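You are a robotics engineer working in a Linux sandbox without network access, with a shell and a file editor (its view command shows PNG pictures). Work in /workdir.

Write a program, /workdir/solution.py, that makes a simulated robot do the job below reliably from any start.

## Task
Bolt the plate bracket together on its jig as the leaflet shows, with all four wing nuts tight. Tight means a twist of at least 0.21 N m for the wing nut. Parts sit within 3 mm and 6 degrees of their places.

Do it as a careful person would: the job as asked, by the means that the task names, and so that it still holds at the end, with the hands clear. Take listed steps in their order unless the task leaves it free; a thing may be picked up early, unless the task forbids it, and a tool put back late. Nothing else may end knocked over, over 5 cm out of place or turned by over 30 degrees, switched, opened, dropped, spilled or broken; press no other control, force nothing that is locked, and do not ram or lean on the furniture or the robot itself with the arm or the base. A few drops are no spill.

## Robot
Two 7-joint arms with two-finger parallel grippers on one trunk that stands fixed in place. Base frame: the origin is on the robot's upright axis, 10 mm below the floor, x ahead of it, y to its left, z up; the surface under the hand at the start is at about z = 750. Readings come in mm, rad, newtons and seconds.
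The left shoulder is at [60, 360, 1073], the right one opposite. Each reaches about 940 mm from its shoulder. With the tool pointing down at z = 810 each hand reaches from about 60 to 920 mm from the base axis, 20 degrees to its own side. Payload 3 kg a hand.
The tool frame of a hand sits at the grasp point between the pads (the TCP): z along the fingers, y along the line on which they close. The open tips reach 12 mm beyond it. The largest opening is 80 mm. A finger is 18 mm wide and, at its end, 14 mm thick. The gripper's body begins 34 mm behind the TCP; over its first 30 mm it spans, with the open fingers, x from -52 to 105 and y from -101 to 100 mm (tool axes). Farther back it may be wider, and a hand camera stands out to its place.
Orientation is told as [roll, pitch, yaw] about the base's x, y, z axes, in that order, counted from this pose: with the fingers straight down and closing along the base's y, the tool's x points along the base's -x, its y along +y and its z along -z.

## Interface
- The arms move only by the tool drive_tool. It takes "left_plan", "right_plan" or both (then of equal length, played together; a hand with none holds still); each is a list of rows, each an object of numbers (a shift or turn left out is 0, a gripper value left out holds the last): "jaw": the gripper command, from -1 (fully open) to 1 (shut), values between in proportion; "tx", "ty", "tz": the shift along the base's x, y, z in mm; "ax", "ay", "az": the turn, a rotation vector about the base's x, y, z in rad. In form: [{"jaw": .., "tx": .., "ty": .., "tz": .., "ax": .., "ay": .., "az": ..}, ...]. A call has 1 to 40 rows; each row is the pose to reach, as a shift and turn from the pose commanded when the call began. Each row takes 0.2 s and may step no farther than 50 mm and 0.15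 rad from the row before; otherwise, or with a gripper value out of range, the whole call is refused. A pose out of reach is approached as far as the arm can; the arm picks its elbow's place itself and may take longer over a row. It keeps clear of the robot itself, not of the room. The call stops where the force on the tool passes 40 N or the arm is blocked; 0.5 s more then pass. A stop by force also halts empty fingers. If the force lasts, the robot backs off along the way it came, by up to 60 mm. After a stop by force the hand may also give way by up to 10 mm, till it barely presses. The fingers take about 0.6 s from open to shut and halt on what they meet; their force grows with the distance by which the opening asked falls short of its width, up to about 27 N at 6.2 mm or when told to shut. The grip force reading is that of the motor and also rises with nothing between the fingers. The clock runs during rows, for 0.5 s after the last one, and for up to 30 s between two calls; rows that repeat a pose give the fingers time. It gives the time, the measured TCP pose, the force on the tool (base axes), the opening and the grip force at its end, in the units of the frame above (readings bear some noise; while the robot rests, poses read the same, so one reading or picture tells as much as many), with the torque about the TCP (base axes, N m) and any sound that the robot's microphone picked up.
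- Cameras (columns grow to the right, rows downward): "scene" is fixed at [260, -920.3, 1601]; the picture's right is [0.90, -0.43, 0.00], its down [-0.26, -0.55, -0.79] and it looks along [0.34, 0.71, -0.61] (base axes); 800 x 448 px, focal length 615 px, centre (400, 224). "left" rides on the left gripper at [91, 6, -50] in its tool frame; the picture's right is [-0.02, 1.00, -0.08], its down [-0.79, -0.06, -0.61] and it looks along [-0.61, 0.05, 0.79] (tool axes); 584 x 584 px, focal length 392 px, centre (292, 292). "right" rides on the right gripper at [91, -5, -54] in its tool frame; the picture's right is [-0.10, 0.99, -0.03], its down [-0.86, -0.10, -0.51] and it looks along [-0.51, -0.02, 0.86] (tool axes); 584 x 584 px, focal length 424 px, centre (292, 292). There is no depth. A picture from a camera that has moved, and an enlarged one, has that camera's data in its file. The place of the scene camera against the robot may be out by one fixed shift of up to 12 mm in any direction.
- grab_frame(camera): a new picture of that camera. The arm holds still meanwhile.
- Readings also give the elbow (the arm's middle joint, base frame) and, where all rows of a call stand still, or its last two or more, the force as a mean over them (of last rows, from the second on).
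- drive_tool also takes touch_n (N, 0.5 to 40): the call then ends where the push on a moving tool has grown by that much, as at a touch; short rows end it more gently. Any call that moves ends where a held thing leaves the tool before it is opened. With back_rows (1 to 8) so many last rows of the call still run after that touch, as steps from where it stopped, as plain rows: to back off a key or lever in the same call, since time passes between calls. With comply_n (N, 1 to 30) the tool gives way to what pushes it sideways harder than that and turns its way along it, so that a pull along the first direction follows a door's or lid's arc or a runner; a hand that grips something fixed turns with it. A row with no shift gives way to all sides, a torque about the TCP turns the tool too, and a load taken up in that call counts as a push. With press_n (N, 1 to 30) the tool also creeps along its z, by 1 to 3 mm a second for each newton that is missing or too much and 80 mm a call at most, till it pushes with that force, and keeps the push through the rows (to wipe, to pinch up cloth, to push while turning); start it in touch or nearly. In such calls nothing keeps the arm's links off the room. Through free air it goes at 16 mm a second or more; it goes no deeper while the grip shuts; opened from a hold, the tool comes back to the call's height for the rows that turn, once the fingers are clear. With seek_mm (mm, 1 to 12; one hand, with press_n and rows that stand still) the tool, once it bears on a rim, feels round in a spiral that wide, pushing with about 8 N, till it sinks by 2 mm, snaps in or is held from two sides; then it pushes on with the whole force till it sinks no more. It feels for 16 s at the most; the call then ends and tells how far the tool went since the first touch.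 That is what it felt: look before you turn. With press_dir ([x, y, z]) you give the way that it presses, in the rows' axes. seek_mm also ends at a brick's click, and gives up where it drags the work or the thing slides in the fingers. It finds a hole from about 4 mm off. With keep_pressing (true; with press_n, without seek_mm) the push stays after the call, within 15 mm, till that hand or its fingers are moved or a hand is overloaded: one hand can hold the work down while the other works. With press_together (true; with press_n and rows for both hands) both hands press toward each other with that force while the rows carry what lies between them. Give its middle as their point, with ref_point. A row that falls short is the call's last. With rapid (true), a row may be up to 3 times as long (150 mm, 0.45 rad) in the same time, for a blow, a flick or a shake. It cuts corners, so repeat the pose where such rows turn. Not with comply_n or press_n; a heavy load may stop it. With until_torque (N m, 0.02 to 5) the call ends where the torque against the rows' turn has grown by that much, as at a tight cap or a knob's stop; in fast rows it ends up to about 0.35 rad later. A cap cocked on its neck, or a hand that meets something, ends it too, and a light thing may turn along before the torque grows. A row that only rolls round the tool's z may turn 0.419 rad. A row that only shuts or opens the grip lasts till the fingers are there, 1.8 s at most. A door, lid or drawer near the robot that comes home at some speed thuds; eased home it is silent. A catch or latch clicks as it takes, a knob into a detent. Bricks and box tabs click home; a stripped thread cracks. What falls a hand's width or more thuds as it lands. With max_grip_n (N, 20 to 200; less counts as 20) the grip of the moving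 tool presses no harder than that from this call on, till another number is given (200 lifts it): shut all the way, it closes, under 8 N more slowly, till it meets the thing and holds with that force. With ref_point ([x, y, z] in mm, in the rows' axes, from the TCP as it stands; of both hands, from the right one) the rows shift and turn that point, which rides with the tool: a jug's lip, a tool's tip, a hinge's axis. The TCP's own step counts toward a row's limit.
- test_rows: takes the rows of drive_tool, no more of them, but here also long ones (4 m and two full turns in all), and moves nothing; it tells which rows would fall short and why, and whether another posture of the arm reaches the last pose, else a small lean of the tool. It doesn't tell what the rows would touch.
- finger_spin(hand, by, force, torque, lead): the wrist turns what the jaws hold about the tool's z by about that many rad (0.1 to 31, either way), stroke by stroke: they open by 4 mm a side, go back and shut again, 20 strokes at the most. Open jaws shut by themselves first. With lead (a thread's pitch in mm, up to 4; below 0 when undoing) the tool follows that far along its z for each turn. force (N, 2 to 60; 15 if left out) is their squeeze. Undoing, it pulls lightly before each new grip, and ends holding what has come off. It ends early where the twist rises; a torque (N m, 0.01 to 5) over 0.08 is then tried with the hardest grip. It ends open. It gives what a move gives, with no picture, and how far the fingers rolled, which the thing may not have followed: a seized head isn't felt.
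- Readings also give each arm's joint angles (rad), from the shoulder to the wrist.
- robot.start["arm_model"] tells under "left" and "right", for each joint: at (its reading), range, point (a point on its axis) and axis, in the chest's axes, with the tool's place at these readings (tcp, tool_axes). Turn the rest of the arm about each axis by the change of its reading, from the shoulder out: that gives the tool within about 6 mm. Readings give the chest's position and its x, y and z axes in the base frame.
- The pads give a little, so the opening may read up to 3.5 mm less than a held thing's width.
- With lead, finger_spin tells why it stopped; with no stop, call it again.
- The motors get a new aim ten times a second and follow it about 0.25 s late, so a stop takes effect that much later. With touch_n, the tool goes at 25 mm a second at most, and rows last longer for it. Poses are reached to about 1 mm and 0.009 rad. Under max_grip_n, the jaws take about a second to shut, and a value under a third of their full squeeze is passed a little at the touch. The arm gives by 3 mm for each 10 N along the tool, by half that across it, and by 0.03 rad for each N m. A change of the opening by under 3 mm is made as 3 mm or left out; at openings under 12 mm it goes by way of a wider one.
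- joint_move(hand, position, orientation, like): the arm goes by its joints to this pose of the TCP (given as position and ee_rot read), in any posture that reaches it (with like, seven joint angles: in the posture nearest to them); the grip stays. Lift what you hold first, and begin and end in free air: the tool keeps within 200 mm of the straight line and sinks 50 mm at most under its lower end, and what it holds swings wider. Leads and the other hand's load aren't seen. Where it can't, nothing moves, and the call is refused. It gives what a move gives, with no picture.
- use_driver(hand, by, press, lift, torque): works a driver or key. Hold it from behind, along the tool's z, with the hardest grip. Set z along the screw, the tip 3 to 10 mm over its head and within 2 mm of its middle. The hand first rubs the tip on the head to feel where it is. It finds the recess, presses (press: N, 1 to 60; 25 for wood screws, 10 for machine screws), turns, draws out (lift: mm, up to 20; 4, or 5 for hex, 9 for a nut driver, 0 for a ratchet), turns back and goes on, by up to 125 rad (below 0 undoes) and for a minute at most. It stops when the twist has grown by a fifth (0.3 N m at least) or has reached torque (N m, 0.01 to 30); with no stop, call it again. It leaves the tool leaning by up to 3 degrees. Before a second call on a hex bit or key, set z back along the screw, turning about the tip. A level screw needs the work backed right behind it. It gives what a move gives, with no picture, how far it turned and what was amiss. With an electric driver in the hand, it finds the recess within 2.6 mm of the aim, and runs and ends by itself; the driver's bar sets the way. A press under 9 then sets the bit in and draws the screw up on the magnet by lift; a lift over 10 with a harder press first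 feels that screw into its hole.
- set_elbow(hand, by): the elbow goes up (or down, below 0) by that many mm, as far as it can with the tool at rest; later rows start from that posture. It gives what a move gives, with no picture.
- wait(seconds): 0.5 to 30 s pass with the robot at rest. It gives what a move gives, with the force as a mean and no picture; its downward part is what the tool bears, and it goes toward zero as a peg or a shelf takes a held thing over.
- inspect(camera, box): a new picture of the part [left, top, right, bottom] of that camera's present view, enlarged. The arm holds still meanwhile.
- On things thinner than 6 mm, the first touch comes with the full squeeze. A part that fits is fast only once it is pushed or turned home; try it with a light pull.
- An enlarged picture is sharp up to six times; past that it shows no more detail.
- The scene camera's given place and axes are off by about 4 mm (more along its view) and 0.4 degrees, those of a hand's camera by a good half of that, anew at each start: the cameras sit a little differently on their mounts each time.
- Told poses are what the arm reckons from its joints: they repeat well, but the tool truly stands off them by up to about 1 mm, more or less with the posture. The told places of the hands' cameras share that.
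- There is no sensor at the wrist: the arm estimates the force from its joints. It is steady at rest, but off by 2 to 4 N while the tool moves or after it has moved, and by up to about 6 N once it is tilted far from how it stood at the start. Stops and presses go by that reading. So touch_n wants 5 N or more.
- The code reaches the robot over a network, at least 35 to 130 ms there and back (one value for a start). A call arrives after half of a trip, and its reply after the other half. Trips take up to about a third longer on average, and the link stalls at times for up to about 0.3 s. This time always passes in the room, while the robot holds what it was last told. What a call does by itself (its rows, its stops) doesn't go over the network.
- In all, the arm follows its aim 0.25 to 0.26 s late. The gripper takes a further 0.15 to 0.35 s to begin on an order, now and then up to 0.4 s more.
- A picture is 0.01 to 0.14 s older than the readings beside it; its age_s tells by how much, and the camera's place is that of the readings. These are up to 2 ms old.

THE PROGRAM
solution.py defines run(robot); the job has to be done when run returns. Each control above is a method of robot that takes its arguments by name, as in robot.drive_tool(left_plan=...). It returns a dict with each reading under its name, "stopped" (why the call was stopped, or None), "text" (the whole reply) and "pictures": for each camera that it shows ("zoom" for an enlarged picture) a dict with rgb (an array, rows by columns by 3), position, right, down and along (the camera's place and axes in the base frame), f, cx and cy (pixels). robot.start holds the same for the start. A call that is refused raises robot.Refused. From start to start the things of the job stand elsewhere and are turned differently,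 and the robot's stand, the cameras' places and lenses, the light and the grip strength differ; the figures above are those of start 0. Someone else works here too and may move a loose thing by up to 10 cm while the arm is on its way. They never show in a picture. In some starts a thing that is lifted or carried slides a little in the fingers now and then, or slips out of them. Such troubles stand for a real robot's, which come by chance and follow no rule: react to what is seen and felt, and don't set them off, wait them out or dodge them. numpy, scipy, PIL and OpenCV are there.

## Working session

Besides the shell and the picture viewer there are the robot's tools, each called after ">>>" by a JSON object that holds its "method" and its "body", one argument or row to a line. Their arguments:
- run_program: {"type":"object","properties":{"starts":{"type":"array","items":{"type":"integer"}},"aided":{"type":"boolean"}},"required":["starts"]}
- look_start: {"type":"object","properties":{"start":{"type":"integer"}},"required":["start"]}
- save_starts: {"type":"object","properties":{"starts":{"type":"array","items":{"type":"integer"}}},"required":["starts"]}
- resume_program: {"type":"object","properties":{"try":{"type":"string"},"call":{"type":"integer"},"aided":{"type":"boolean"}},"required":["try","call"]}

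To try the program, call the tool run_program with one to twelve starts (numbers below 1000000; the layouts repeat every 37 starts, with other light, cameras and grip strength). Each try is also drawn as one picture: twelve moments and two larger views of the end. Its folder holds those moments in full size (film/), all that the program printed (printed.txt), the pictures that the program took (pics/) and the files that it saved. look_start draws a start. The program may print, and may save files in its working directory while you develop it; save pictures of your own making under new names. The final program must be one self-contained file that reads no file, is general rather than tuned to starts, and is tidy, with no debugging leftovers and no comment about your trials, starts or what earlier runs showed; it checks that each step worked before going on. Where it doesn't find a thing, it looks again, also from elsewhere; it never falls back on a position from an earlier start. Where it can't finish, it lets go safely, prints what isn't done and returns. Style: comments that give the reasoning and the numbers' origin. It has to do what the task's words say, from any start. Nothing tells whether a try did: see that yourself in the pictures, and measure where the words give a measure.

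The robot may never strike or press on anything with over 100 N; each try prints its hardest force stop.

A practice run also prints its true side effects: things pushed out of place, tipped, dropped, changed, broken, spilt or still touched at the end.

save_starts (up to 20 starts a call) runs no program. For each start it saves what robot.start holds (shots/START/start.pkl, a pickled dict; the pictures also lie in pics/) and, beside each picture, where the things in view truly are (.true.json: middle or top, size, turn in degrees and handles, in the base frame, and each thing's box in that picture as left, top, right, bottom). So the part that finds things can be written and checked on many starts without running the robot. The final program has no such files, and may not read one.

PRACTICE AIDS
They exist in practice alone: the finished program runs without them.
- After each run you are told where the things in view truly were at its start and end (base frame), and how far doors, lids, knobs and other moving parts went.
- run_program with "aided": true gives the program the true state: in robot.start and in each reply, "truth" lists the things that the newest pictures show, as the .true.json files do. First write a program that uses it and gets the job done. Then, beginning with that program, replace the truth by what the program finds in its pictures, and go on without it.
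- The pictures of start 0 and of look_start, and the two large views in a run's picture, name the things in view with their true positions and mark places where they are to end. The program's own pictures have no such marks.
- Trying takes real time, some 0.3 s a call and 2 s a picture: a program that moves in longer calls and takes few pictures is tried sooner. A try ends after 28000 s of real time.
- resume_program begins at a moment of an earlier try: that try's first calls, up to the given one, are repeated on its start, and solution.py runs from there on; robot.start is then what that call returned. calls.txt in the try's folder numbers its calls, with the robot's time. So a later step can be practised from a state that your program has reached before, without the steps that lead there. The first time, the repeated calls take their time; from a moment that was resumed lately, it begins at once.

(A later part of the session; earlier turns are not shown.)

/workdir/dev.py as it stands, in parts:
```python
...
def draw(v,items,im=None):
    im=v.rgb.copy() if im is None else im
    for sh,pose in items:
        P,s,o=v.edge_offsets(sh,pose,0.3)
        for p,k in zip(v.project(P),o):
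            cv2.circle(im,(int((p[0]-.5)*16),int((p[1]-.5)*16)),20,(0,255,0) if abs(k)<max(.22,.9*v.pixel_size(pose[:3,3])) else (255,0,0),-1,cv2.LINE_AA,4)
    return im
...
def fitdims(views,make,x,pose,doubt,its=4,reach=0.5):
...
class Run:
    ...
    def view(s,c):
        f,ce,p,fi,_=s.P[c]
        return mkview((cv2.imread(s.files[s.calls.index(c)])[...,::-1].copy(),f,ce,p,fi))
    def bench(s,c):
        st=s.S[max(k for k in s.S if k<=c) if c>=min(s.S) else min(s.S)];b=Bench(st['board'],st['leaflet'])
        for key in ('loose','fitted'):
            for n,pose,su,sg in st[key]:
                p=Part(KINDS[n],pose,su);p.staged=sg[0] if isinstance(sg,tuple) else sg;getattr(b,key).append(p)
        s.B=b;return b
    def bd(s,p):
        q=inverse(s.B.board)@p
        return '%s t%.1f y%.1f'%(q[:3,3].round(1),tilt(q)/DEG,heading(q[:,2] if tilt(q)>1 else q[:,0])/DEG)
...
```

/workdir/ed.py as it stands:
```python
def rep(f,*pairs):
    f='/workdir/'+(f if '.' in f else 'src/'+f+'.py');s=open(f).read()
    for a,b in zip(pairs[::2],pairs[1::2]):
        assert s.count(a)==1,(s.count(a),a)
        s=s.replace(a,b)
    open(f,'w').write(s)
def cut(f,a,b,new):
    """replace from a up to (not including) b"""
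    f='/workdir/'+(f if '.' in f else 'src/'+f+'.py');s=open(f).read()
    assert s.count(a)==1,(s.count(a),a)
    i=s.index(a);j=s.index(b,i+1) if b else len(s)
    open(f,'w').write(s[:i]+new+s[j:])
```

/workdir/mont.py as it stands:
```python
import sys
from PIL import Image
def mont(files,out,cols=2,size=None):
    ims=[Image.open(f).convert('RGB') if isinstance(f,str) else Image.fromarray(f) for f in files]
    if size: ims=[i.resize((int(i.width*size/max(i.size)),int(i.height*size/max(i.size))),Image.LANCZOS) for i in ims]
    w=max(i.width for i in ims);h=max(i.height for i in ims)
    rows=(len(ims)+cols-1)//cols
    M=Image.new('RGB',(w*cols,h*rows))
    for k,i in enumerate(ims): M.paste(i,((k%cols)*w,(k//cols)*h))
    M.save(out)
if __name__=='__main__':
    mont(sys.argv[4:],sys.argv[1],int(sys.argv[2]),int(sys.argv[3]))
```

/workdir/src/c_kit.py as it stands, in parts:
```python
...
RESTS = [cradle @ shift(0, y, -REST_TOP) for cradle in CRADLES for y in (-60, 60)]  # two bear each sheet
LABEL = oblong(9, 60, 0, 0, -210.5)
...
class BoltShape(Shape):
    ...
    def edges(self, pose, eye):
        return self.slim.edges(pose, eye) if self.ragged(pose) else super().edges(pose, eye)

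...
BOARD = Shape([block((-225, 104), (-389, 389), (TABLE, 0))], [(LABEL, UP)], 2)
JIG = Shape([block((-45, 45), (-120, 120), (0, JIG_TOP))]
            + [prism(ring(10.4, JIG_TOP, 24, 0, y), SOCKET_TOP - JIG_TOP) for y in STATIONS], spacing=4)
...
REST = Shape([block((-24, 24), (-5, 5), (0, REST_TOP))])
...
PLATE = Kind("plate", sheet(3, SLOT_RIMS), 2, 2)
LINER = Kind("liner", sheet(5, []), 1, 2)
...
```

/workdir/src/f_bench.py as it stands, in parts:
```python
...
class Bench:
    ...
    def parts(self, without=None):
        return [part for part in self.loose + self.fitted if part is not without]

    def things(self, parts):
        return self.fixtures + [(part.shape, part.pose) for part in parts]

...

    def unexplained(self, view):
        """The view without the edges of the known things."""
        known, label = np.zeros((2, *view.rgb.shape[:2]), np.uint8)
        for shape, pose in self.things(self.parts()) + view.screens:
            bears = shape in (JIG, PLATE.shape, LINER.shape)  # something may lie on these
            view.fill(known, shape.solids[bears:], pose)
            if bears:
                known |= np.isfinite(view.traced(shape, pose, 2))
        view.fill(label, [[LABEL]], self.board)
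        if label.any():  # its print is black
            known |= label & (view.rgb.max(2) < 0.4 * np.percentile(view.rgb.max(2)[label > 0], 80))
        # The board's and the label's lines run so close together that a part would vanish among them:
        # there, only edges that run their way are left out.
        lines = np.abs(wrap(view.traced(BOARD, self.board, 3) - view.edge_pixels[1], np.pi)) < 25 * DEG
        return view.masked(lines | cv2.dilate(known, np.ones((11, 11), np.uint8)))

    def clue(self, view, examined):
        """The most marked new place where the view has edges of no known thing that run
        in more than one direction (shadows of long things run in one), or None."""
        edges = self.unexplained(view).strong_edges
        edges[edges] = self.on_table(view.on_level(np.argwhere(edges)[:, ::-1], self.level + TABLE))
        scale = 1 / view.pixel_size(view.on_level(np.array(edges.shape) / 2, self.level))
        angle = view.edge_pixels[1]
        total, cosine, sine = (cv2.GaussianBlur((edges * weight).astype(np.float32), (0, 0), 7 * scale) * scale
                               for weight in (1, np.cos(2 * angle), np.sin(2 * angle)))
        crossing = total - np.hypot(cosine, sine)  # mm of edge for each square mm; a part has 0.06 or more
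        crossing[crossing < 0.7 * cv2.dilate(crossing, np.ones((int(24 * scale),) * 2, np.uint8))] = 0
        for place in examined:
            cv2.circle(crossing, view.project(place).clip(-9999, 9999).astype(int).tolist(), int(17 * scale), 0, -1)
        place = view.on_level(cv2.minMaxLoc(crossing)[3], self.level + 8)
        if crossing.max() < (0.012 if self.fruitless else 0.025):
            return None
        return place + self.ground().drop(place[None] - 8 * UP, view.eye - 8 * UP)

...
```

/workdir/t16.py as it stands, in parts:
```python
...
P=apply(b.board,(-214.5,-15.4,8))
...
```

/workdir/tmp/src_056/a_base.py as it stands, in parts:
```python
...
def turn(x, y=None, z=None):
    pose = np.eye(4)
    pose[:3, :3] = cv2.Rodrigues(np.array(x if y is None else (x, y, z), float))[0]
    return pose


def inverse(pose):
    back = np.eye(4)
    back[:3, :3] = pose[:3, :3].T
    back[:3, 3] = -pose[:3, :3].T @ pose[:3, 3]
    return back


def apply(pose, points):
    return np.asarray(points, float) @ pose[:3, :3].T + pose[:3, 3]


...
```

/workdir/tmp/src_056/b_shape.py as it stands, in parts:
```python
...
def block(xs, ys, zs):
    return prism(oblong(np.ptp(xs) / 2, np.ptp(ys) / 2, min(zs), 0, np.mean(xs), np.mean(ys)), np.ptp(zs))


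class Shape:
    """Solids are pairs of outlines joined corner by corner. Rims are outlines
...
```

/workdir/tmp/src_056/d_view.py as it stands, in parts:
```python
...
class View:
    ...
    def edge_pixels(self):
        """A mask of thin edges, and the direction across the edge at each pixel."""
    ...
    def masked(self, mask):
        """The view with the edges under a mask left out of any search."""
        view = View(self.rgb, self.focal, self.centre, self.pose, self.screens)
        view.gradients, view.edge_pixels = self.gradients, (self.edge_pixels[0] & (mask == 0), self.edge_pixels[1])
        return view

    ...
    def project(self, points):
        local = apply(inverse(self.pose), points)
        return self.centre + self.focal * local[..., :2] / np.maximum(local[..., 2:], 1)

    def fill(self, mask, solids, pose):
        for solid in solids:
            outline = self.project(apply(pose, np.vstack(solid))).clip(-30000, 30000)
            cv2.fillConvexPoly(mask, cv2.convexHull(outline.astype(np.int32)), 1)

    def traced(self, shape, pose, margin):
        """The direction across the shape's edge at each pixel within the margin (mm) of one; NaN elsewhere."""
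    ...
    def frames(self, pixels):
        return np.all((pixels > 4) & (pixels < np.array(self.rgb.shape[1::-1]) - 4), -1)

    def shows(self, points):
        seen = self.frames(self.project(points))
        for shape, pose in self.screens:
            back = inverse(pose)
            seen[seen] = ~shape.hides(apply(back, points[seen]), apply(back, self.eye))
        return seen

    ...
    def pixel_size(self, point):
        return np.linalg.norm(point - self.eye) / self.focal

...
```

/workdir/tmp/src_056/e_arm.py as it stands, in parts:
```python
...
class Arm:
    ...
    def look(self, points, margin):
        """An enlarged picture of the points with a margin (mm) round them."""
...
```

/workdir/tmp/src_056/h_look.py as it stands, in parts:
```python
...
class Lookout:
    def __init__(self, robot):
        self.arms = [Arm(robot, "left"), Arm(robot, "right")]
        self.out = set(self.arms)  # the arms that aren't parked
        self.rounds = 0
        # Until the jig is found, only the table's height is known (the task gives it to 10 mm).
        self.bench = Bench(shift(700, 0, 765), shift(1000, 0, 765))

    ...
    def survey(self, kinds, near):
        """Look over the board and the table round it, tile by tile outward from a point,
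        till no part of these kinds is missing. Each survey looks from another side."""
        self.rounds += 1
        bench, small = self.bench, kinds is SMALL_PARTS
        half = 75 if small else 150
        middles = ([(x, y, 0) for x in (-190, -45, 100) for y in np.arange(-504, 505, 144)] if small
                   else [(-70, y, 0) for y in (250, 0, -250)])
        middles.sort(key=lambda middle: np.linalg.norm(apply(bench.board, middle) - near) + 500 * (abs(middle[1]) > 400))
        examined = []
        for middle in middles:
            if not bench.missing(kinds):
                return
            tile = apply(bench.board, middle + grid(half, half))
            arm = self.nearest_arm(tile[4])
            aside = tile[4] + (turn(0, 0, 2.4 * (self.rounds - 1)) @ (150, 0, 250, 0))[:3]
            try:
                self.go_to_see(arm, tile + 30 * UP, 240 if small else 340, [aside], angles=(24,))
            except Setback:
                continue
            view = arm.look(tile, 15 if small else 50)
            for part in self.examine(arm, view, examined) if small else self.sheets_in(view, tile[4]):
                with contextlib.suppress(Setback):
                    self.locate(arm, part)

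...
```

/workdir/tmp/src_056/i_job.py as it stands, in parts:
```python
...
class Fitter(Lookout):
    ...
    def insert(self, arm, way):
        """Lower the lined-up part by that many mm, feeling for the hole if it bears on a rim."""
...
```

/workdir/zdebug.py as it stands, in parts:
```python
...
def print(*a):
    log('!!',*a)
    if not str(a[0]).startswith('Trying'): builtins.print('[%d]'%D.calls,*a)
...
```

```bash
cd /workdir && R=runs/059_start296; python3 mont.py tmp/m.jpg 4 380 $R/d0760.jpg $R/d0836.jpg $R/d0912.jpg $R/d0981.jpg $R/d1104.jpg $R/d1171.jpg $R/d1319.jpg runs/059_start306/d0453.jpg; cat dev.py; sed -n 1,140p src/d_view.py
```

```text
from scipy.spatial import cKDTree
import glob,pickle,sys,json,time
exec(''.join(open(f).read() for f in sorted(glob.glob('/workdir/src/[a-y]_*.py'))))
from mont import mont
np.set_printoptions(suppress=True,linewidth=200,precision=3)
def draw(v,items,im=None):
    im=v.rgb.copy() if im is None else im
    for sh,pose in items:
        P,s,o=v.edge_offsets(sh,pose,0.3)
        for p,k in zip(v.project(P),o):
            cv2.circle(im,(int((p[0]-.5)*16),int((p[1]-.5)*16)),20,(0,255,0) if abs(k)<max(.22,.9*v.pixel_size(pose[:3,3])) else (255,0,0),-1,cv2.LINE_AA,4)
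    return im
def plan_view(v,c,half,s=15,grid=5,frame=np.eye(4)):
    g=(np.arange(2*half*s)+.5)/s-half
    X,Y=np.meshgrid(g,-g)
    im=sample(v.rgb,v.project(apply(shift(c)@frame,np.stack([X,Y,0*X],-1))))
    ov=im.copy()
    if grid:
      for k in range(-(half//grid)*grid,half+1,grid):
        i=int((k+half)*s);cv2.line(ov,(i,0),(i,9999),(255,0,0));cv2.line(ov,(0,i),(9999,i),(255,0,0))
      im=cv2.addWeighted(im,.7,ov,.3,0)
      for k in range(-(half//grid)*grid,half+1,grid):
        i=int((k+half)*s);cv2.putText(im,str(k),(i,10),0,.35,(255,255,0));cv2.putText(im,str(-k),(0,i),0,.35,(255,255,0))
    return im
def fitdims(views,make,x,pose,doubt,its=4,reach=0.5):
    x=np.array(x,float)
    pose,s=fit(views,make(x),pose,doubt,2.0)
    for it in range(its):
        sh=make(x);pose,s=fit(views,sh,pose,doubt,0.8)
        A=[];B=[]
        alts=[make(x+0.002*e) for e in np.eye(len(x))]
        for v in views:
            P,S,O=edge_equations(v,sh,pose,reach)
            Pl=apply(inverse(pose),P)
            cols=[np.sum(((al.points[cKDTree(al.points).query(Pl)[1]]-Pl)@pose[:3,:3].T).clip(-.004,.004)*S,1)/0.002 for al in alts]
            A.append(np.c_[S,np.cross(P-pose[:3,3],S),np.array(cols).T]);B.append(O)
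        A=np.vstack(A);B=np.concatenate(B)
        d=np.linalg.solve(A.T@A+np.diag(1/np.r_[doubt,np.ones(len(x))]**2),A.T@B)
        x+=d[6:];pose=shift(d[:3])@about(pose[:3,3],turn(d[3:6]))@pose
    return x,pose,s
def mkview(t):
    return View(*t[:4],[(FINGER,p) for p in t[4]])
def load(n,run='010'):
    B,VS=pickle.load(open(f'runs/{run}_start{n}/V.pkl','rb'));return B,{k:mkview(t) for k,t in VS.items()}
import os
KINDS={k.name:k for k in SHEETS+SMALL_PARTS}
class Run:
    def __init__(s,name):
        s.dir=glob.glob(f'/workdir/runs/{name}')[0];s.S,s.P=pickle.load(open(s.dir+'/states.pkl','rb'))
        s.files=sorted(glob.glob(s.dir+'/pics/*zoom*.png')+glob.glob(s.dir+'/pics/*zoom*.jpg'),key=lambda f:int(os.path.basename(f).split('_')[0]));s.calls=sorted(s.P)
    def view(s,c):
        f,ce,p,fi,_=s.P[c]
        return mkview((cv2.imread(s.files[s.calls.index(c)])[...,::-1].copy(),f,ce,p,fi))
    def bench(s,c):
        st=s.S[max(k for k in s.S if k<=c) if c>=min(s.S) else min(s.S)];b=Bench(st['board'],st['leaflet'])
        for key in ('loose','fitted'):
            for n,pose,su,sg in st[key]:
                p=Part(KINDS[n],pose,su);p.staged=sg[0] if isinstance(sg,tuple) else sg;getattr(b,key).append(p)
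        s.B=b;return b
    def bd(s,p):
        q=inverse(s.B.board)@p
        return '%s t%.1f y%.1f'%(q[:3,3].round(1),tilt(q)/DEG,heading(q[:,2] if tilt(q)>1 else q[:,0])/DEG)
def arms(n=0):
    class R: start=pickle.load(open(f'/workdir/shots/{n}/start.pkl','rb'))
    A=[Arm(R,'left'),Arm(R,'right')]
    for a in A: a.stations=dict.fromkeys(STATIONS)
    return A
# ---------------------------------------------------------------------------
# Seeing. Colours and light change and bright metal mirrors its surroundings,
# so things are found by their edges: those are crisp, while shadows and the
# wood's grain are soft.
# ---------------------------------------------------------------------------

def crisp_gradients(image):
    """Colour gradients along columns and rows, less their smooth part."""
    band = cv2.GaussianBlur(image, (0, 0), 1.0) - cv2.GaussianBlur(image, (0, 0), 4.0)
    return cv2.Sobel(band, -1, 1, 0, scale=1 / 8), cv2.Sobel(band, -1, 0, 1, scale=1 / 8)


def sample(image, pixels):
    pixels = (pixels - 0.5).astype(np.float32)  # a pixel's middle is half a pixel in
    return cv2.remap(image, pixels[..., 0], pixels[..., 1], cv2.INTER_LINEAR, borderMode=cv2.BORDER_REPLICATE)


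def camera_pose(picture):
    left, _, right = np.linalg.svd(np.c_[picture["right"], picture["down"], picture["along"]])
    pose = shift(picture["position"])
    pose[:3, :3] = left @ right
    return pose


class View:
    """A picture, its camera's pose and the (shape, pose) pairs known to block it."""

    def __init__(self, rgb, focal, centre, pose, screens=()):
        self.rgb, self.focal, self.centre, self.pose = rgb, focal, np.array(centre), pose
        self.screens = list(screens)
        self.reductions = {}

    @property
    def eye(self):
        return self.pose[:3, 3]

    def gradients(self):
        """Scaled so that 1 is a faint edge: three times the picture's grain."""
        across, down = crisp_gradients(self.rgb.astype(np.float32))
        grain = np.percentile(np.sqrt((across ** 2 + down ** 2).sum(2))[::3, ::3], 40)
        return np.array([across, down]) / max(3 * grain, 0.8)

    def edge_pixels(self):
        """A mask of thin edges, and the direction across the edge at each pixel."""
        across, down = self.gradients
        xx, yy, xy = (across * across).sum(2), (down * down).sum(2), (across * down).sum(2)
        strength, angle = np.sqrt(xx + yy), np.arctan2(2 * xy, xx - yy) / 2
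        thin = cv2.Canny(*[(100 * strength * part).astype(np.int16) for part in (np.cos(angle), np.sin(angle))],
                         100, 160, L2gradient=True)
        return (thin > 0) & (strength > 0.3 * cv2.dilate(strength, np.ones((15, 15), np.uint8))), angle

    @property
    def strong_edges(self):
        """Edges without the ragged rims of shadows, which are under 6 grey levels a pixel."""
        return self.edge_pixels[0] & (np.square(self.gradients).sum((0, 3)) > 2.5 ** 2)

    def masked(self, mask):
        """The view with the edges under a mask left out of any search."""
        view = View(self.rgb, self.focal, self.centre, self.pose, self.screens)
        view.gradients, view.edge_pixels = self.gradients, (self.edge_pixels[0] & (mask == 0), self.edge_pixels[1])
        return view

    def edge_distances(self):
        """For each of 12 directions, the distance (px) to the nearest edge that runs so."""
        edges, angle = self.edge_pixels
        distances = np.array([cv2.distanceTransform(
            (~(edges & (np.abs(wrap(angle - k * np.pi / 12, np.pi)) < 20 * DEG))).astype(np.uint8), cv2.DIST_L2, 3)
            for k in range(12)])
        distances[:, [0, -1]] = distances[:, :, [0, -1]] = 999  # the border stands for all that is beyond it
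        return np.minimum(distances, 999)

    def seen_from(self, frame):
        """The same picture, with its poses counted from another frame."""
        view = copy.copy(self)
        view.pose = inverse(frame) @ self.pose
        view.screens = [(shape, inverse(frame) @ pose) for shape, pose in self.screens]
        return view

    def smoothed(self, shape, pose):
        """The view in which a shape's outline is smooth: pixels of a third of its pitch blur a thread away."""
        factor = round(PITCH / 3 / self.pixel_size(pose[:3, 3]))
        if factor < 2 or not shape.ragged(pose):
            return self
        if factor not in self.reductions:
            self.reductions[factor] = View(cv2.resize(self.rgb, None, None, 1 / factor, 1 / factor, cv2.INTER_AREA),
                                           self.focal / factor, self.centre / factor, self.pose)
        view = self.reductions[factor]
        view.pose, view.screens = self.pose, self.screens
        return view

    def project(self, points):
        local = apply(inverse(self.pose), points)
        return self.centre + self.focal * local[..., :2] / np.maximum(local[..., 2:], 1)

    def fill(self, mask, solids, pose):
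        for solid in solids:
            outline = self.project(apply(pose, np.vstack(solid))).clip(-30000, 30000)
            cv2.fillConvexPoly(mask, cv2.convexHull(outline.astype(np.int32)), 1)

    def traced(self, shape, pose, margin):
        """The direction across the shape's edge at each pixel within the margin (mm) of one; NaN elsewhere."""
        directions = np.full(self.rgb.shape[:2], np.nan, np.float32)
        points, tangents = shape.edges(pose, self.eye)
        for point, tangent in itertools.compress(zip(points, tangents), self.frames(self.project(points))):
            pixel = self.project(point)
            cv2.circle(directions, pixel.astype(int).tolist(), int(1 + margin / self.pixel_size(point)),
                       heading(self.project(point + tangent) - pixel) + np.pi / 2, -1)
        return directions

    def frames(self, pixels):
        return np.all((pixels > 4) & (pixels < np.array(self.rgb.shape[1::-1]) - 4), -1)

    def shows(self, points):
        seen = self.frames(self.project(points))
        for shape, pose in self.screens:
            back = inverse(pose)
            seen[seen] = ~shape.hides(apply(back, points[seen]), apply(back, self.eye))
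        return seen

    def edge_offsets(self, shape, pose, reach):
        """For each visible edge point of the shape: the direction across the edge
        and across the line of sight, and how far that way (mm, up to the reach)
        the picture has an edge; NaN where it has none."""
        points, tangents = shape.edges(pose, self.eye)
        seen = self.shows(points)
        points, tangents = points[seen], tangents[seen]
        if not len(points):
            return points, tangents, np.zeros(0)
        sideways = unit(np.cross(tangents, points - self.eye))
        pixels = self.project(points)
        along = unit(self.project(points + 0.1 * tangents) - pixels)
        normals = along[:, ::-1] * (1, -1)
        scale = np.sum((self.project(points + 0.1 * sideways) - pixels) * normals, 1) / 0.1
        span = max(2.0, reach * np.median(np.abs(scale)))
        steps = np.arange(-np.ceil(span) - 1, np.ceil(span) + 2)
        lines = pixels[:, None] + steps[:, None] * normals[:, None]
        across, down = (sample(gradient, lines) for gradient in self.gradients)
```

View /workdir/tmp/m.jpg

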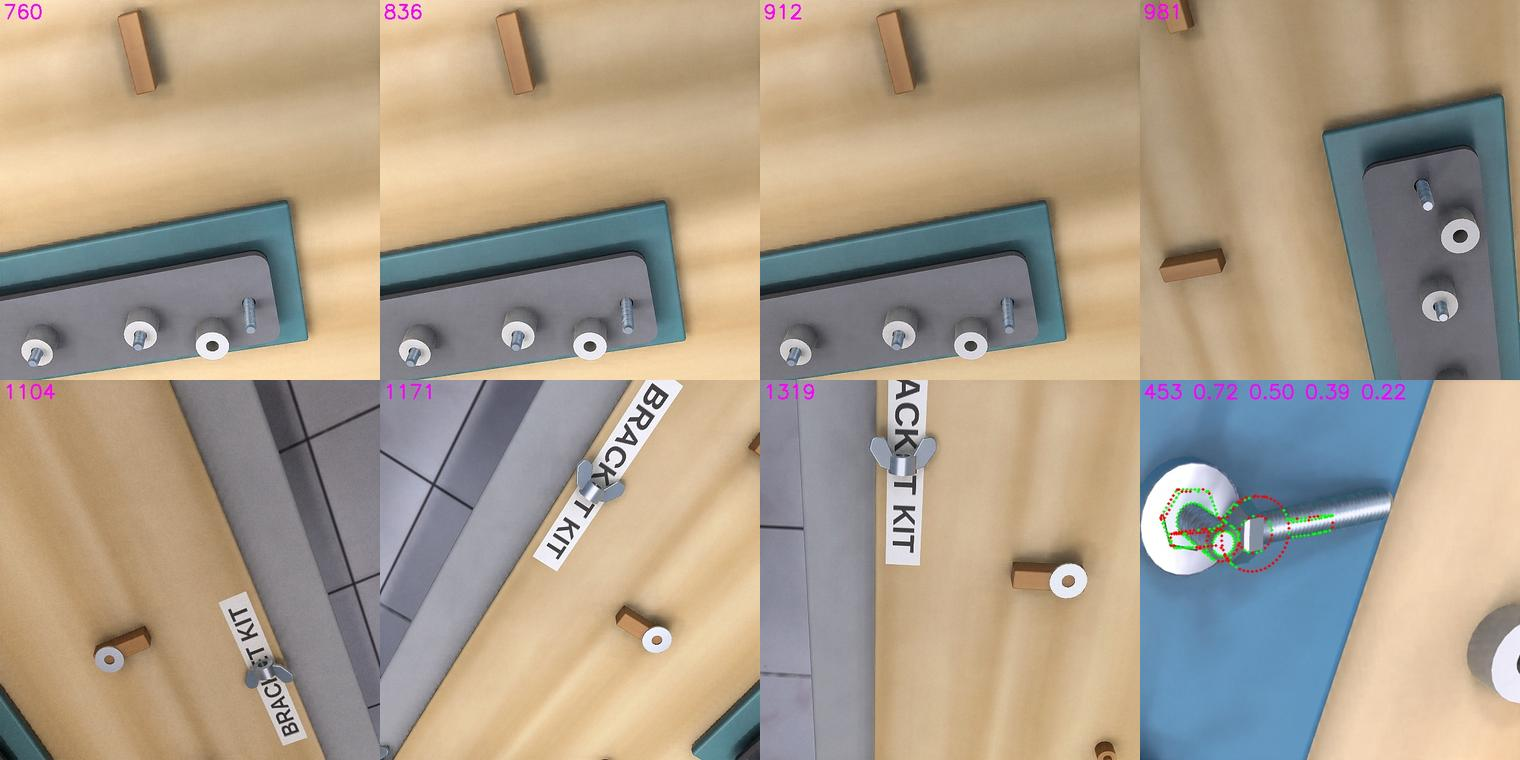

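```bash
cd /workdir && sed -n 140,294p src/d_view.py
```

```text
        across, down = (sample(gradient, lines) for gradient in self.gradients)
        nx, ny = normals.T[:, :, None, None]
        strength = np.linalg.norm(across * nx + down * ny, axis=2)
        askew = np.linalg.norm(across * ny - down * nx, axis=2)[:, 1:-1]
        before, here, after = strength[:, :-2], strength[:, 1:-1], strength[:, 2:]
        # The filter rings: a strong edge has side lobes of a fifth of its height.
        crest = cv2.dilate(strength, np.ones((1, 13), np.uint8))[:, 1:-1]
        peak = (here >= before) & (here > after) & (here > 1) & (here > 1.5 * askew) & (here > 0.3 * crest)
        merit = peak * np.minimum(here, 4) ** 0.5 * np.exp(-(steps[1:-1] / span) ** 2)
        rows, best = np.arange(len(points)), merit.argmax(1)
        before, here, after = before[rows, best], here[rows, best], after[rows, best]
        found = steps[best + 1] + 0.5 * (before - after) / np.minimum(before - 2 * here + after, -1e-6)
        return points, sideways, np.where(merit[rows, best] > 0, found / scale, np.nan)

    def on_level(self, pixels, z):
        """Where the lines of sight through the pixels meet a height."""
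        flat = (np.asarray(pixels, float) - self.centre) / self.focal
        rays = np.concatenate([flat, np.ones_like(flat[..., :1])], -1) @ self.pose[:3, :3].T
        return self.eye + rays * (z - self.eye[2]) / np.minimum(rays[..., 2:], -1e-3)

    def nearness(self, points, tangents, shifts, slack):
        """For each shift, how near (0 to 1) edge points come to edges in the picture that run their way."""
        seen = np.flatnonzero(self.shows(points))
        if len(seen) < 0.2 * len(points):
            return np.zeros(len(shifts))
        seen = seen[np.linspace(0, len(seen) - 1, 70).astype(int)]
        points = points[seen]
        along = self.project(points + 0.1 * tangents[seen]) - self.project(points)
        directions = np.round(np.arctan2(along[:, 0], -along[:, 1]) * 12 / np.pi).astype(int) % 12
        local = (apply(inverse(self.pose), points).T[:, None].astype(np.float32)
                 + (shifts @ self.pose[:3, :3]).T[..., None].astype(np.float32))
        columns, rows = (np.clip(np.float32(self.centre[k]) + np.float32(self.focal) * local[k] / local[2], 0,
                                 self.rgb.shape[1 - k] - 1).astype(int) for k in (0, 1))
        gaps = self.edge_distances[directions, rows, columns] * np.float32(self.pixel_size(points.mean(0)) / slack)
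        return np.mean(1 / (1 + gaps ** 2), 1)

    def likeness(self, shape, pose, shifts, slack):
        """For each shift of the pose, how much (0 to 1) the picture looks like the shape."""
        outline = self.smoothed(shape, pose).nearness(*shape.edges(pose, self.eye), shifts, slack)
        return self.with_thread(outline, shape, pose, shifts)

    def with_thread(self, score, shape, pose, shifts):
        """A lying bolt mirrors what it lies on and has little outline; its thread makes up for that."""
        if shape.ragged(pose):
            return 0.6 * score + 0.4 * self.nearness(*shape.thread(pose, self.eye), shifts, PITCH / 2)
        return score

    def pixel_size(self, point):
        return np.linalg.norm(point - self.eye) / self.focal

    def support(self, shape, pose):
        """The share of the shape's visible edges that the picture bears out. The direction that is
        borne out least counts half: any long straight edge bears out those that run its way."""
        view = self.smoothed(shape, pose)
        slack = max(0.22, 0.9 * view.pixel_size(pose[:3, 3]))
        _, sideways, offsets = view.edge_offsets(shape, pose, slack)
        borne = np.abs(offsets) < slack
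        share = borne.sum() / max(len(borne), 20)
        points, tangents = shape.edges(pose, self.eye)
        seen, every = ((across @ self.pose[:3, :3] @ ring(1, 0).T) ** 4
                       for across in (sideways, unit(np.cross(tangents, points - self.eye))))
        shares = share + (borne - share) @ seen / np.maximum(every.sum(0), 1)  # hidden edges count as average
        return np.max(self.with_thread((shares.mean() + shares.min()) / 2, shape, pose, np.zeros((1, 3))))

    def allows(self, shape, pose):
        """Whether a small part is all in the picture, isn't seen edge-on (any two lines look like
        that) and has few edges on it that aren't its own. Only a bolt has more: its thread."""
        inside = np.zeros(self.rgb.shape[:2], np.uint8)
        self.fill(inside, shape.solids, pose)
        stray, edges = inside * np.isnan(self.traced(shape, pose, 1)), self.strong_edges
        plain = stray[edges].sum() <= 0.35 * cv2.dilate(inside, np.ones((5, 5), np.uint8))[edges].sum()
        return (self.frames(self.project(apply(pose, shape.corners))).all() and (plain or shape is BOLT.shape)
                and inside.sum() * self.pixel_size(pose[:3, 3]) ** 2 > 100)


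def edge_equations(view, shape, pose, reach):
    """Weighted equations for a small shift and turn of the shape about its middle."""
    points, sideways, offsets = view.edge_offsets(shape, pose, reach)
    found = np.isfinite(offsets)
    points, sideways, offsets = points[found], sideways[found], offsets[found]
    noise = max(reach / 3, 0.5 * view.pixel_size(pose[:3, 3]))
    weights = 1 / np.sqrt(noise ** 2 + offsets ** 2) / 3  # neighbours' errors are alike: 9 count as one
    return points, sideways * weights[:, None], offsets * weights


def fit(views, shape, guess, doubt, reach=2.0):
    """Move the shape's edges onto the pictures' edges. The doubt is that of the guess:
    three shifts and three turns in the base's axes. Gives the pose and its support."""
    pose, moved = guess, np.zeros(6)
    stiffness = np.diag(1 / np.square(doubt))
    for width in np.repeat(np.geomspace(reach, 0.3, 4), 2):
        middle = apply(pose, shape.middle)
        normal, pull = stiffness.copy(), -stiffness @ moved
        for view in views:
            points, sideways, offsets = edge_equations(view.smoothed(shape, pose), shape, pose, width)
            rows = np.c_[sideways, np.cross(points - middle, sideways)]
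            normal += rows.T @ rows
            pull += rows.T @ offsets
        step = np.linalg.solve(normal, pull)
        moved += step
        pose = shift(step[:3]) @ about(middle, turn(step[3:])) @ pose
    return pose, np.mean([view.support(shape, pose) for view in views])


def grid(reach, step, axes=(0, 1)):
    """Shifts that fill a square or a cube along the axes."""
    line = np.arange(-int(reach / step), int(reach / step) + 1) * step
    shifts = np.zeros((len(line) ** len(axes), 3))
    shifts[:, axes] = list(itertools.product(line, repeat=len(axes)))
    return shifts


def search(views, shape, guesses, shifts, doubt, slack=1.0, tries=4):
    """The best fit among the guessed poses, each tried at all the shifts."""
    ranked = []
    for guess in guesses:
        likeness = sum(view.likeness(shape, guess, shifts, slack) for view in views)
        ranked.append((likeness.max(), shift(shifts[likeness.argmax()]) @ guess))
    ranked.sort(key=lambda entry: -entry[0])
    return max((fit(views, shape, guess, doubt, 1.5 * slack) for _, guess in ranked[:tries]),
               key=lambda result: result[1])


def tumble(views, shape, pose, doubt, spans):
    """Fit a part that may lean on something: try attitudes up to each span (rad) from the best one so far."""
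    best = fit(views, shape, pose, doubt, 1)
    for span in spans:
        while best[1] < SURE:
            middle = apply(best[0], shape.middle)
            guesses = [about(middle, turn(angles)) @ best[0]
                       for angles in itertools.product(np.linspace(-span, span, 5), repeat=3)]
            slack = np.sqrt(span * shape.radius / 11)
            other = search(views, shape, guesses, slack * grid(3, 1, range(1 + len(views))), doubt, slack)
            if other[1] < best[1] + 0.03:
                break
            best = other
    return best


def calibrate(views, shape, sightings):
    """Find the error of a camera's told mount from one landmark's pose as each view has
    it: all lines of sight must meet in one point. Gives the correction and that point."""
    rays = [unit(apply(inverse(view.pose) @ pose, shape.corners.max(0) * UP)) for view, pose in zip(views, sightings)]
    point = np.mean([apply(pose, shape.corners.max(0) * UP) for pose in sightings], 0)

    def misfit(x):
        correction = shift(x[:3]) @ turn(x[3:6])
        misses = [np.cross(ray, apply(inverse(view.pose @ correction), x[6:])) for view, ray in zip(views, rays)]
        # Readings are steady to 0.1 mm; the mount is told to a few mm and 0.25 degrees.
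        return np.r_[np.ravel(misses) / 0.15, x[:3] / 4, x[3:6] / 0.004]

    result = least_squares(misfit, np.r_[np.zeros(6), point], loss="soft_l1", f_scale=2)
    return shift(result.x[:3]) @ turn(result.x[3:6]), result.x[6:], result.fun[:-6] * 0.15
```

```bash
cd /workdir && rm -rf tmp/src_059 && cp -r src tmp/src_059 && cat > tmp/clues.py <<'E'
import sys; sys.path.insert(0,'/workdir')
from dev import *
import re
cv2.setNumThreads(1)
def clues(R,b,c):
    v=R.view(c);ex=[]
    while len(ex)<8 and (p:=b.clue(v,ex)) is not None: ex.append(p)
    return [apply(inverse(b.board),p).round().astype(int).tolist() for p in ex]
def surveyviews(R,lo,hi,b):
    out=[]
    for c in R.calls:
        f,ce,p,fi,fits=R.P[c]
        if lo<c<hi and not fits and 200<p[2,3]-b.level<345 and f<1500: out.append(c)
    return out
for n,st,cs in (('059_start296',831,(760,836,912,981)),('059_start296',1166,(1104,1171,1242,1319)),('059_start306',333,(265,267,269,271))):
    R=Run(n);b=R.bench(st)
    for c in cs: print(n,c,clues(R,b,c))
tot=0;nv=0;t=time.time()
for n,lo,hi,st in (('059_start296',751,831,982),('059_start296',1102,1166,1320),('059_start303',55,110,0),('059_start299',55,110,0),('059_start298',55,110,0),('059_start304',55,110,0),('059_start309',55,110,0),('056_start260',55,110,0),('056_start265',55,110,0),('056_start277',55,110,0)):
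    R=Run(n);b=R.bench(st);hi=hi if st else min(R.S);V=surveyviews(R,lo,hi,b);C=sum((clues(R,b,c) for c in V),[]);tot+=len(C);nv+=len(V);print(n,len(V),C)
print(tot,nv,time.time()-t)
E
python3 tmp/clues.py > tmp/old.txt 2>&1 &
sleep 8; cat > tmp/e.py <<'E'
import sys; sys.path.insert(0,'/workdir')
from ed import *
cut('src/d_view.py',"    def traced(self","    def frames(",'''    def traced(self, shape, pose, margin):
        """For each of 12 directions, the pixels within the margin (mm) of an edge of the shape that runs about so."""
        masks = np.zeros((12, *self.rgb.shape[:2]), np.uint8)
        points, tangents = shape.edges(pose, self.eye)
        pixels = self.project(points)
        for point, pixel, direction in itertools.compress(zip(points, pixels, self.directions(points, tangents)),
                                                          self.frames(pixels)):
            for near in np.arange(direction - 1, direction + 2) % 12:
                cv2.circle(masks[near], pixel.astype(int).tolist(), int(1 + margin / self.pixel_size(point)), 1, -1)
        return masks

    def directions(self, points, tangents):
        """In which of the 12 directions edges run in the picture."""
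        along = self.project(points + 0.1 * tangents) - self.project(points)
        return np.round(np.arctan2(along[:, 0], -along[:, 1]) * 12 / np.pi).astype(int) % 12

''')
rep('src/d_view.py',"""        points = points[seen]
        along = self.project(points + 0.1 * tangents[seen]) - self.project(points)
        directions = np.round(np.arctan2(along[:, 0], -along[:, 1]) * 12 / np.pi).astype(int) % 12
""","""        points, directions = points[seen], self.directions(points[seen], tangents[seen])
""","inside * np.isnan(self.traced(shape, pose, 1))","inside * ~self.traced(shape, pose, 1).any(0)")
cut('src/f_bench.py',"    def unexplained(self","    def clue(",'''    def unexplained(self, view):
        """The view without the edges of the known things."""
        known, label, lines = np.zeros((3, *view.rgb.shape[:2]), np.uint8)
        directions = np.round(view.edge_pixels[1] * 12 / np.pi).astype(int) % 12
        for shape, pose in [(BOARD, self.board)] + self.things(self.parts()) + view.screens:
            bears = shape in (BOARD, JIG, REST, PLATE.shape, LINER.shape)
            view.fill(known, shape.solids[bears:], pose)
            if bears:  # a part may lie on these and across their edges: only the edges that run their way are left out
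                lines |= np.take_along_axis(view.traced(shape, pose, 3.5), directions[None], 0)[0]
        view.fill(label, [[LABEL]], self.board)
        if label.any():  # its print is black
            known |= label & (view.rgb.max(2) < 0.4 * np.percentile(view.rgb.max(2)[label > 0], 80))
        return view.masked(lines | cv2.dilate(known, np.ones((11, 11), np.uint8)))

''')
rep('src/h_look.py',"        self.rounds = 0\n","        self.surveyed = collections.defaultdict(list)  # for each tile of the table, where it was seen from\n",
"        self.rounds += 1\n","",
"""            aside = tile[4] + (turn(0, 0, 2.4 * (self.rounds - 1)) @ (150, 0, 250, 0))[:3]
""","",
"240 if small else 340, [aside], angles","240 if small else 340, self.surveyed[middle][-2:], angles",
"""            view = arm.look(tile, 15 if small else 50)
""","""            view = arm.look(tile, 15 if small else 50)
            self.surveyed[middle].append(view.eye)
""")
E
python3 tmp/e.py; python3 tmp/clues.py > tmp/new.txt 2>&1; wait; cut -c1-260 tmp/old.txt; echo; cut -c1-260 tmp/new.txt
```

```text
059_start296 760 []
059_start296 836 []
059_start296 912 []
059_start296 981 [[7, 63, 38]]
059_start296 1104 []
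059_start296 1171 []
059_start296 1242 []
059_start296 1319 []
059_start306 265 []
059_start306 267 []
059_start306 269 []
059_start306 271 []
059_start296 24 [[-46, -118, 8], [269, -244, 33], [-227, 387, -1]]
059_start296 20 [[158, 183, -1], [143, -234, -1], [106, -388, -1], [-225, 387, 5]]
059_start303 2 []
059_start299 22 [[102, -387, 8], [101, -384, 8], [61, -335, 13], [112, -60, -1], [-197, -61, 8], [107, -53, -1], [135, 212, 2], [103, -389, 6], [137, 210, 4]]
059_start298 9 [[100, -386, 8], [-181, -39, 8]]
059_start304 5 []
059_start309 5 [[147, -307, -1]]
056_start260 9 [[148, -238, 1], [102, -390, -1], [144, -107, -1], [-220, -57, 8]]
056_start265 7 []
056_start277 15 [[158, 121, 0], [153, 117, -1], [-219, -390, -1]]
26 118 22.416393041610718

059_start296 760 [[17, 64, 38]]
059_start296 836 [[13, 64, 38]]
059_start296 912 [[15, 64, 38]]
059_start296 981 [[16, 65, 38], [-148, 65, 22]]
059_start296 1104 [[-129, -61, 22]]
059_start296 1171 [[-131, -61, 22], [-155, 57, 22]]
059_start296 1242 [[-131, -62, 22], [-154, 56, 22]]
059_start296 1319 [[-130, -61, 22]]
059_start306 265 [[21, 38, 18]]
059_start306 267 []
059_start306 269 [[17, 33, 18], [-46, -78, 17]]
059_start306 271 []
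059_start296 24 [[8, 291, 17], [14, 216, 19], [-46, -118, 8], [-159, 58, 22], [-105, 212, 11], [-149, 309, 8], [-161, -61, 22], [269, -244, 33], [-109, 220, 8]]
059_start296 20 [[-45, 41, 12], [-147, -58, 22], [-113, 58, 22], [158, 183, -1], [143, -234, -1], [19, 286, 19]]
059_start303 2 []
059_start299 22 [[101, -384, 8], [61, -335, 13], [112, -60, -1], [45, -117, 18], [107, -54, -1], [135, 212, 2], [137, 210, 4]]
059_start298 9 [[35, -121, 16], [-160, -62, 26], [-180, -40, 8]]
059_start304 5 []
059_start309 5 [[147, -307, -1]]
056_start260 9 [[148, -238, 1], [101, -389, 8], [144, -107, -1], [-154, -68, 26], [-44, 121, 8]]
056_start265 7 []
056_start277 15 [[-98, 297, 26], [39, 122, 8], [-139, -91, 25], [158, 121, 0], [-106, 87, 8], [153, 117, -1], [-44, -67, 18]]
38 118 25.454258918762207
```

```bash
cd /workdir && cat > tmp/t.py <<'E'
import sys; sys.path.insert(0,'/workdir')
from dev import *
R=Run('059_start296');b=R.bench(1166)
V=[R.view(c) for c in R.calls if 1102<c<1320 and not R.P[c][4] and 200<R.P[c][2][2,3]-b.level<345 and R.P[c][0]<1500]
ims=[]
for r in RESTS:
    pose=b.board@r
    vs=[v for v in V if v.shows(apply(pose,REST.corners)).all()][:8]
    x,p,s=fitdims(vs,lambda x:Shape([block((-x[0],x[0]),(-x[1],x[1]),(0,x[2]))]),[23,5,14],pose,(3,3,.5,1e-4,1e-4,.05),4,2.0)
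    print(r[:2,3],len(vs),x.round(1),R.bd(p),round(s,2))
    v=vs[0];im=draw(v,[(REST,pose)]);c=v.project(apply(pose,REST.middle)).astype(int);h=int(40/v.pixel_size(pose[:3,3]))
    ims.append(cv2.resize(cv2.getRectSubPix(im,(2*h,2*h),tuple(map(float,c))),(250,250)))
cv2.imwrite('tmp/m.jpg',np.hstack(ims)[...,::-1])
E
python3 tmp/t.py
```

```text
[-136.  -60.] 4 [22.3  4.9 13.7] [-138.7  -61.6   -0.1] t0.0 y-0.2 0.25
[-136.   60.] 3 [21.4  4.7 12.9] [-139.    58.6    0.9] t0.0 y0.1 0.45
[ 20. 200.] 6 [20.5  4.9 13.1] [ 19.4 201.6   0.1] t0.0 y90.1 0.3
[-100.  200.] 7 [20.7  4.8 13.4] [-100.7  200.9    0.6] t0.0 y90.3 0.28
[ 20. 310.] 6 [22.8  4.9 13.2] [ 19.  308.    0.6] t0.0 y89.9 0.29
[-100.  310.] 4 [23.3  4.6 13.5] [-101.1  307.    -0.4] t0.0 y90.1 0.31
```

View /workdir/tmp/m.jpg

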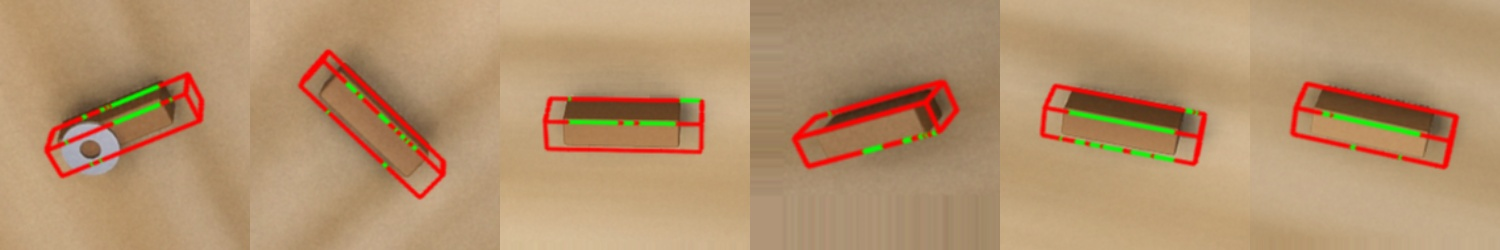

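```bash
cd /workdir && cat > tmp/t.py <<'E'
import sys; sys.path.insert(0,'/workdir')
from dev import *
for n,lo,hi,st in (('059_start296',1102,1320,1166),('059_start307',700,1100,640),('059_start306',1345,1766,1320),('059_start298',600,1090,700)):
  R=Run(n);b=R.bench(st)
  V=[R.view(c) for c in R.calls if lo<c<hi and not R.P[c][4] and 200<R.P[c][2][2,3]-b.level<345 and R.P[c][0]<1500][:50]
  for r in RESTS:
    pose=b.board@r
    vs=[v for v in V if v.shows(apply(pose,REST.corners)).all()][:3]
    X=[]
    for v in vs:
        x,p,s=fitdims([v],lambda x:Shape([block((-x[0],x[0]),(-x[1],x[1]),(0,14))]),[18,4],pose,(3,3,.05,1e-4,1e-4,.05),3,1.0)
        X.append(np.r_[x,(inverse(b.board)@p)[:2,3]-r[:2,3],s])
    if X: print(n,r[:2,3],len(vs),np.mean(X,0).round(1))
E
python3 tmp/t.py
```

```text
059_start296 [-136.  -60.] 3 [18.1  4.2  1.6 -0.6  0.6]
059_start296 [-136.   60.] 3 [17.9  4.4  0.4 -1.1  0.8]
059_start296 [ 20. 200.] 3 [17.9  4.1 -0.5 -0.5  0.6]
059_start296 [-100.  200.] 3 [18.   4.2 -0.2 -0.8  0.7]
059_start296 [ 20. 310.] 3 [18.   4.1 -0.8 -0.3  0.7]
059_start296 [-100.  310.] 3 [17.8  4.1 -1.  -0.4  0.7]
059_start307 [-136.  -60.] 3 [17.8  4.2  0.3  0.4  0.8]
059_start307 [-136.   60.] 3 [17.8  4.2  0.7  0.5  0.8]
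059_start307 [ 20. 200.] 3 [17.8  4.3  0.3  0.   0.8]
059_start307 [-100.  200.] 3 [17.8  4.4  0.4  0.2  0.8]
059_start307 [ 20. 310.] 3 [17.8  4.3  0.6 -0.   0.8]
059_start307 [-100.  310.] 3 [17.7  4.4  0.7  0.3  0.7]
059_start306 [-136.  -60.] 3 [18.   4.1  1.8  0.3  0.2]
059_start306 [-136.   60.] 3 [17.9  3.8 -1.1 -0.1  0.4]
059_start306 [ 20. 200.] 3 [17.9  4.   0.9 -0.4  0.5]
059_start306 [-100.  200.] 3 [18.   4.2 -0.8 -0.5  0.7]
059_start306 [ 20. 310.] 3 [17.9  4.3  0.3  0.3  0.7]
059_start306 [-100.  310.] 3 [17.9  4.5 -1.9 -0.2  0.4]
059_start298 [-136.  -60.] 3 [17.7  4.4  2.2 -0.4  0.6]
059_start298 [-136.   60.] 3 [17.5  4.3  1.6 -0.1  0.7]
059_start298 [ 20. 200.] 2 [17.9  4.2  0.3 -0.2  0.7]
059_start298 [-100.  200.] 2 [17.8  4.2  0.1 -0.6  0.7]
059_start298 [ 20. 310.] 2 [18.1  4.  -0.2  0.3  0.7]
059_start298 [-100.  310.] 2 [18.   3.9 -0.3 -0.1  0.6]
```

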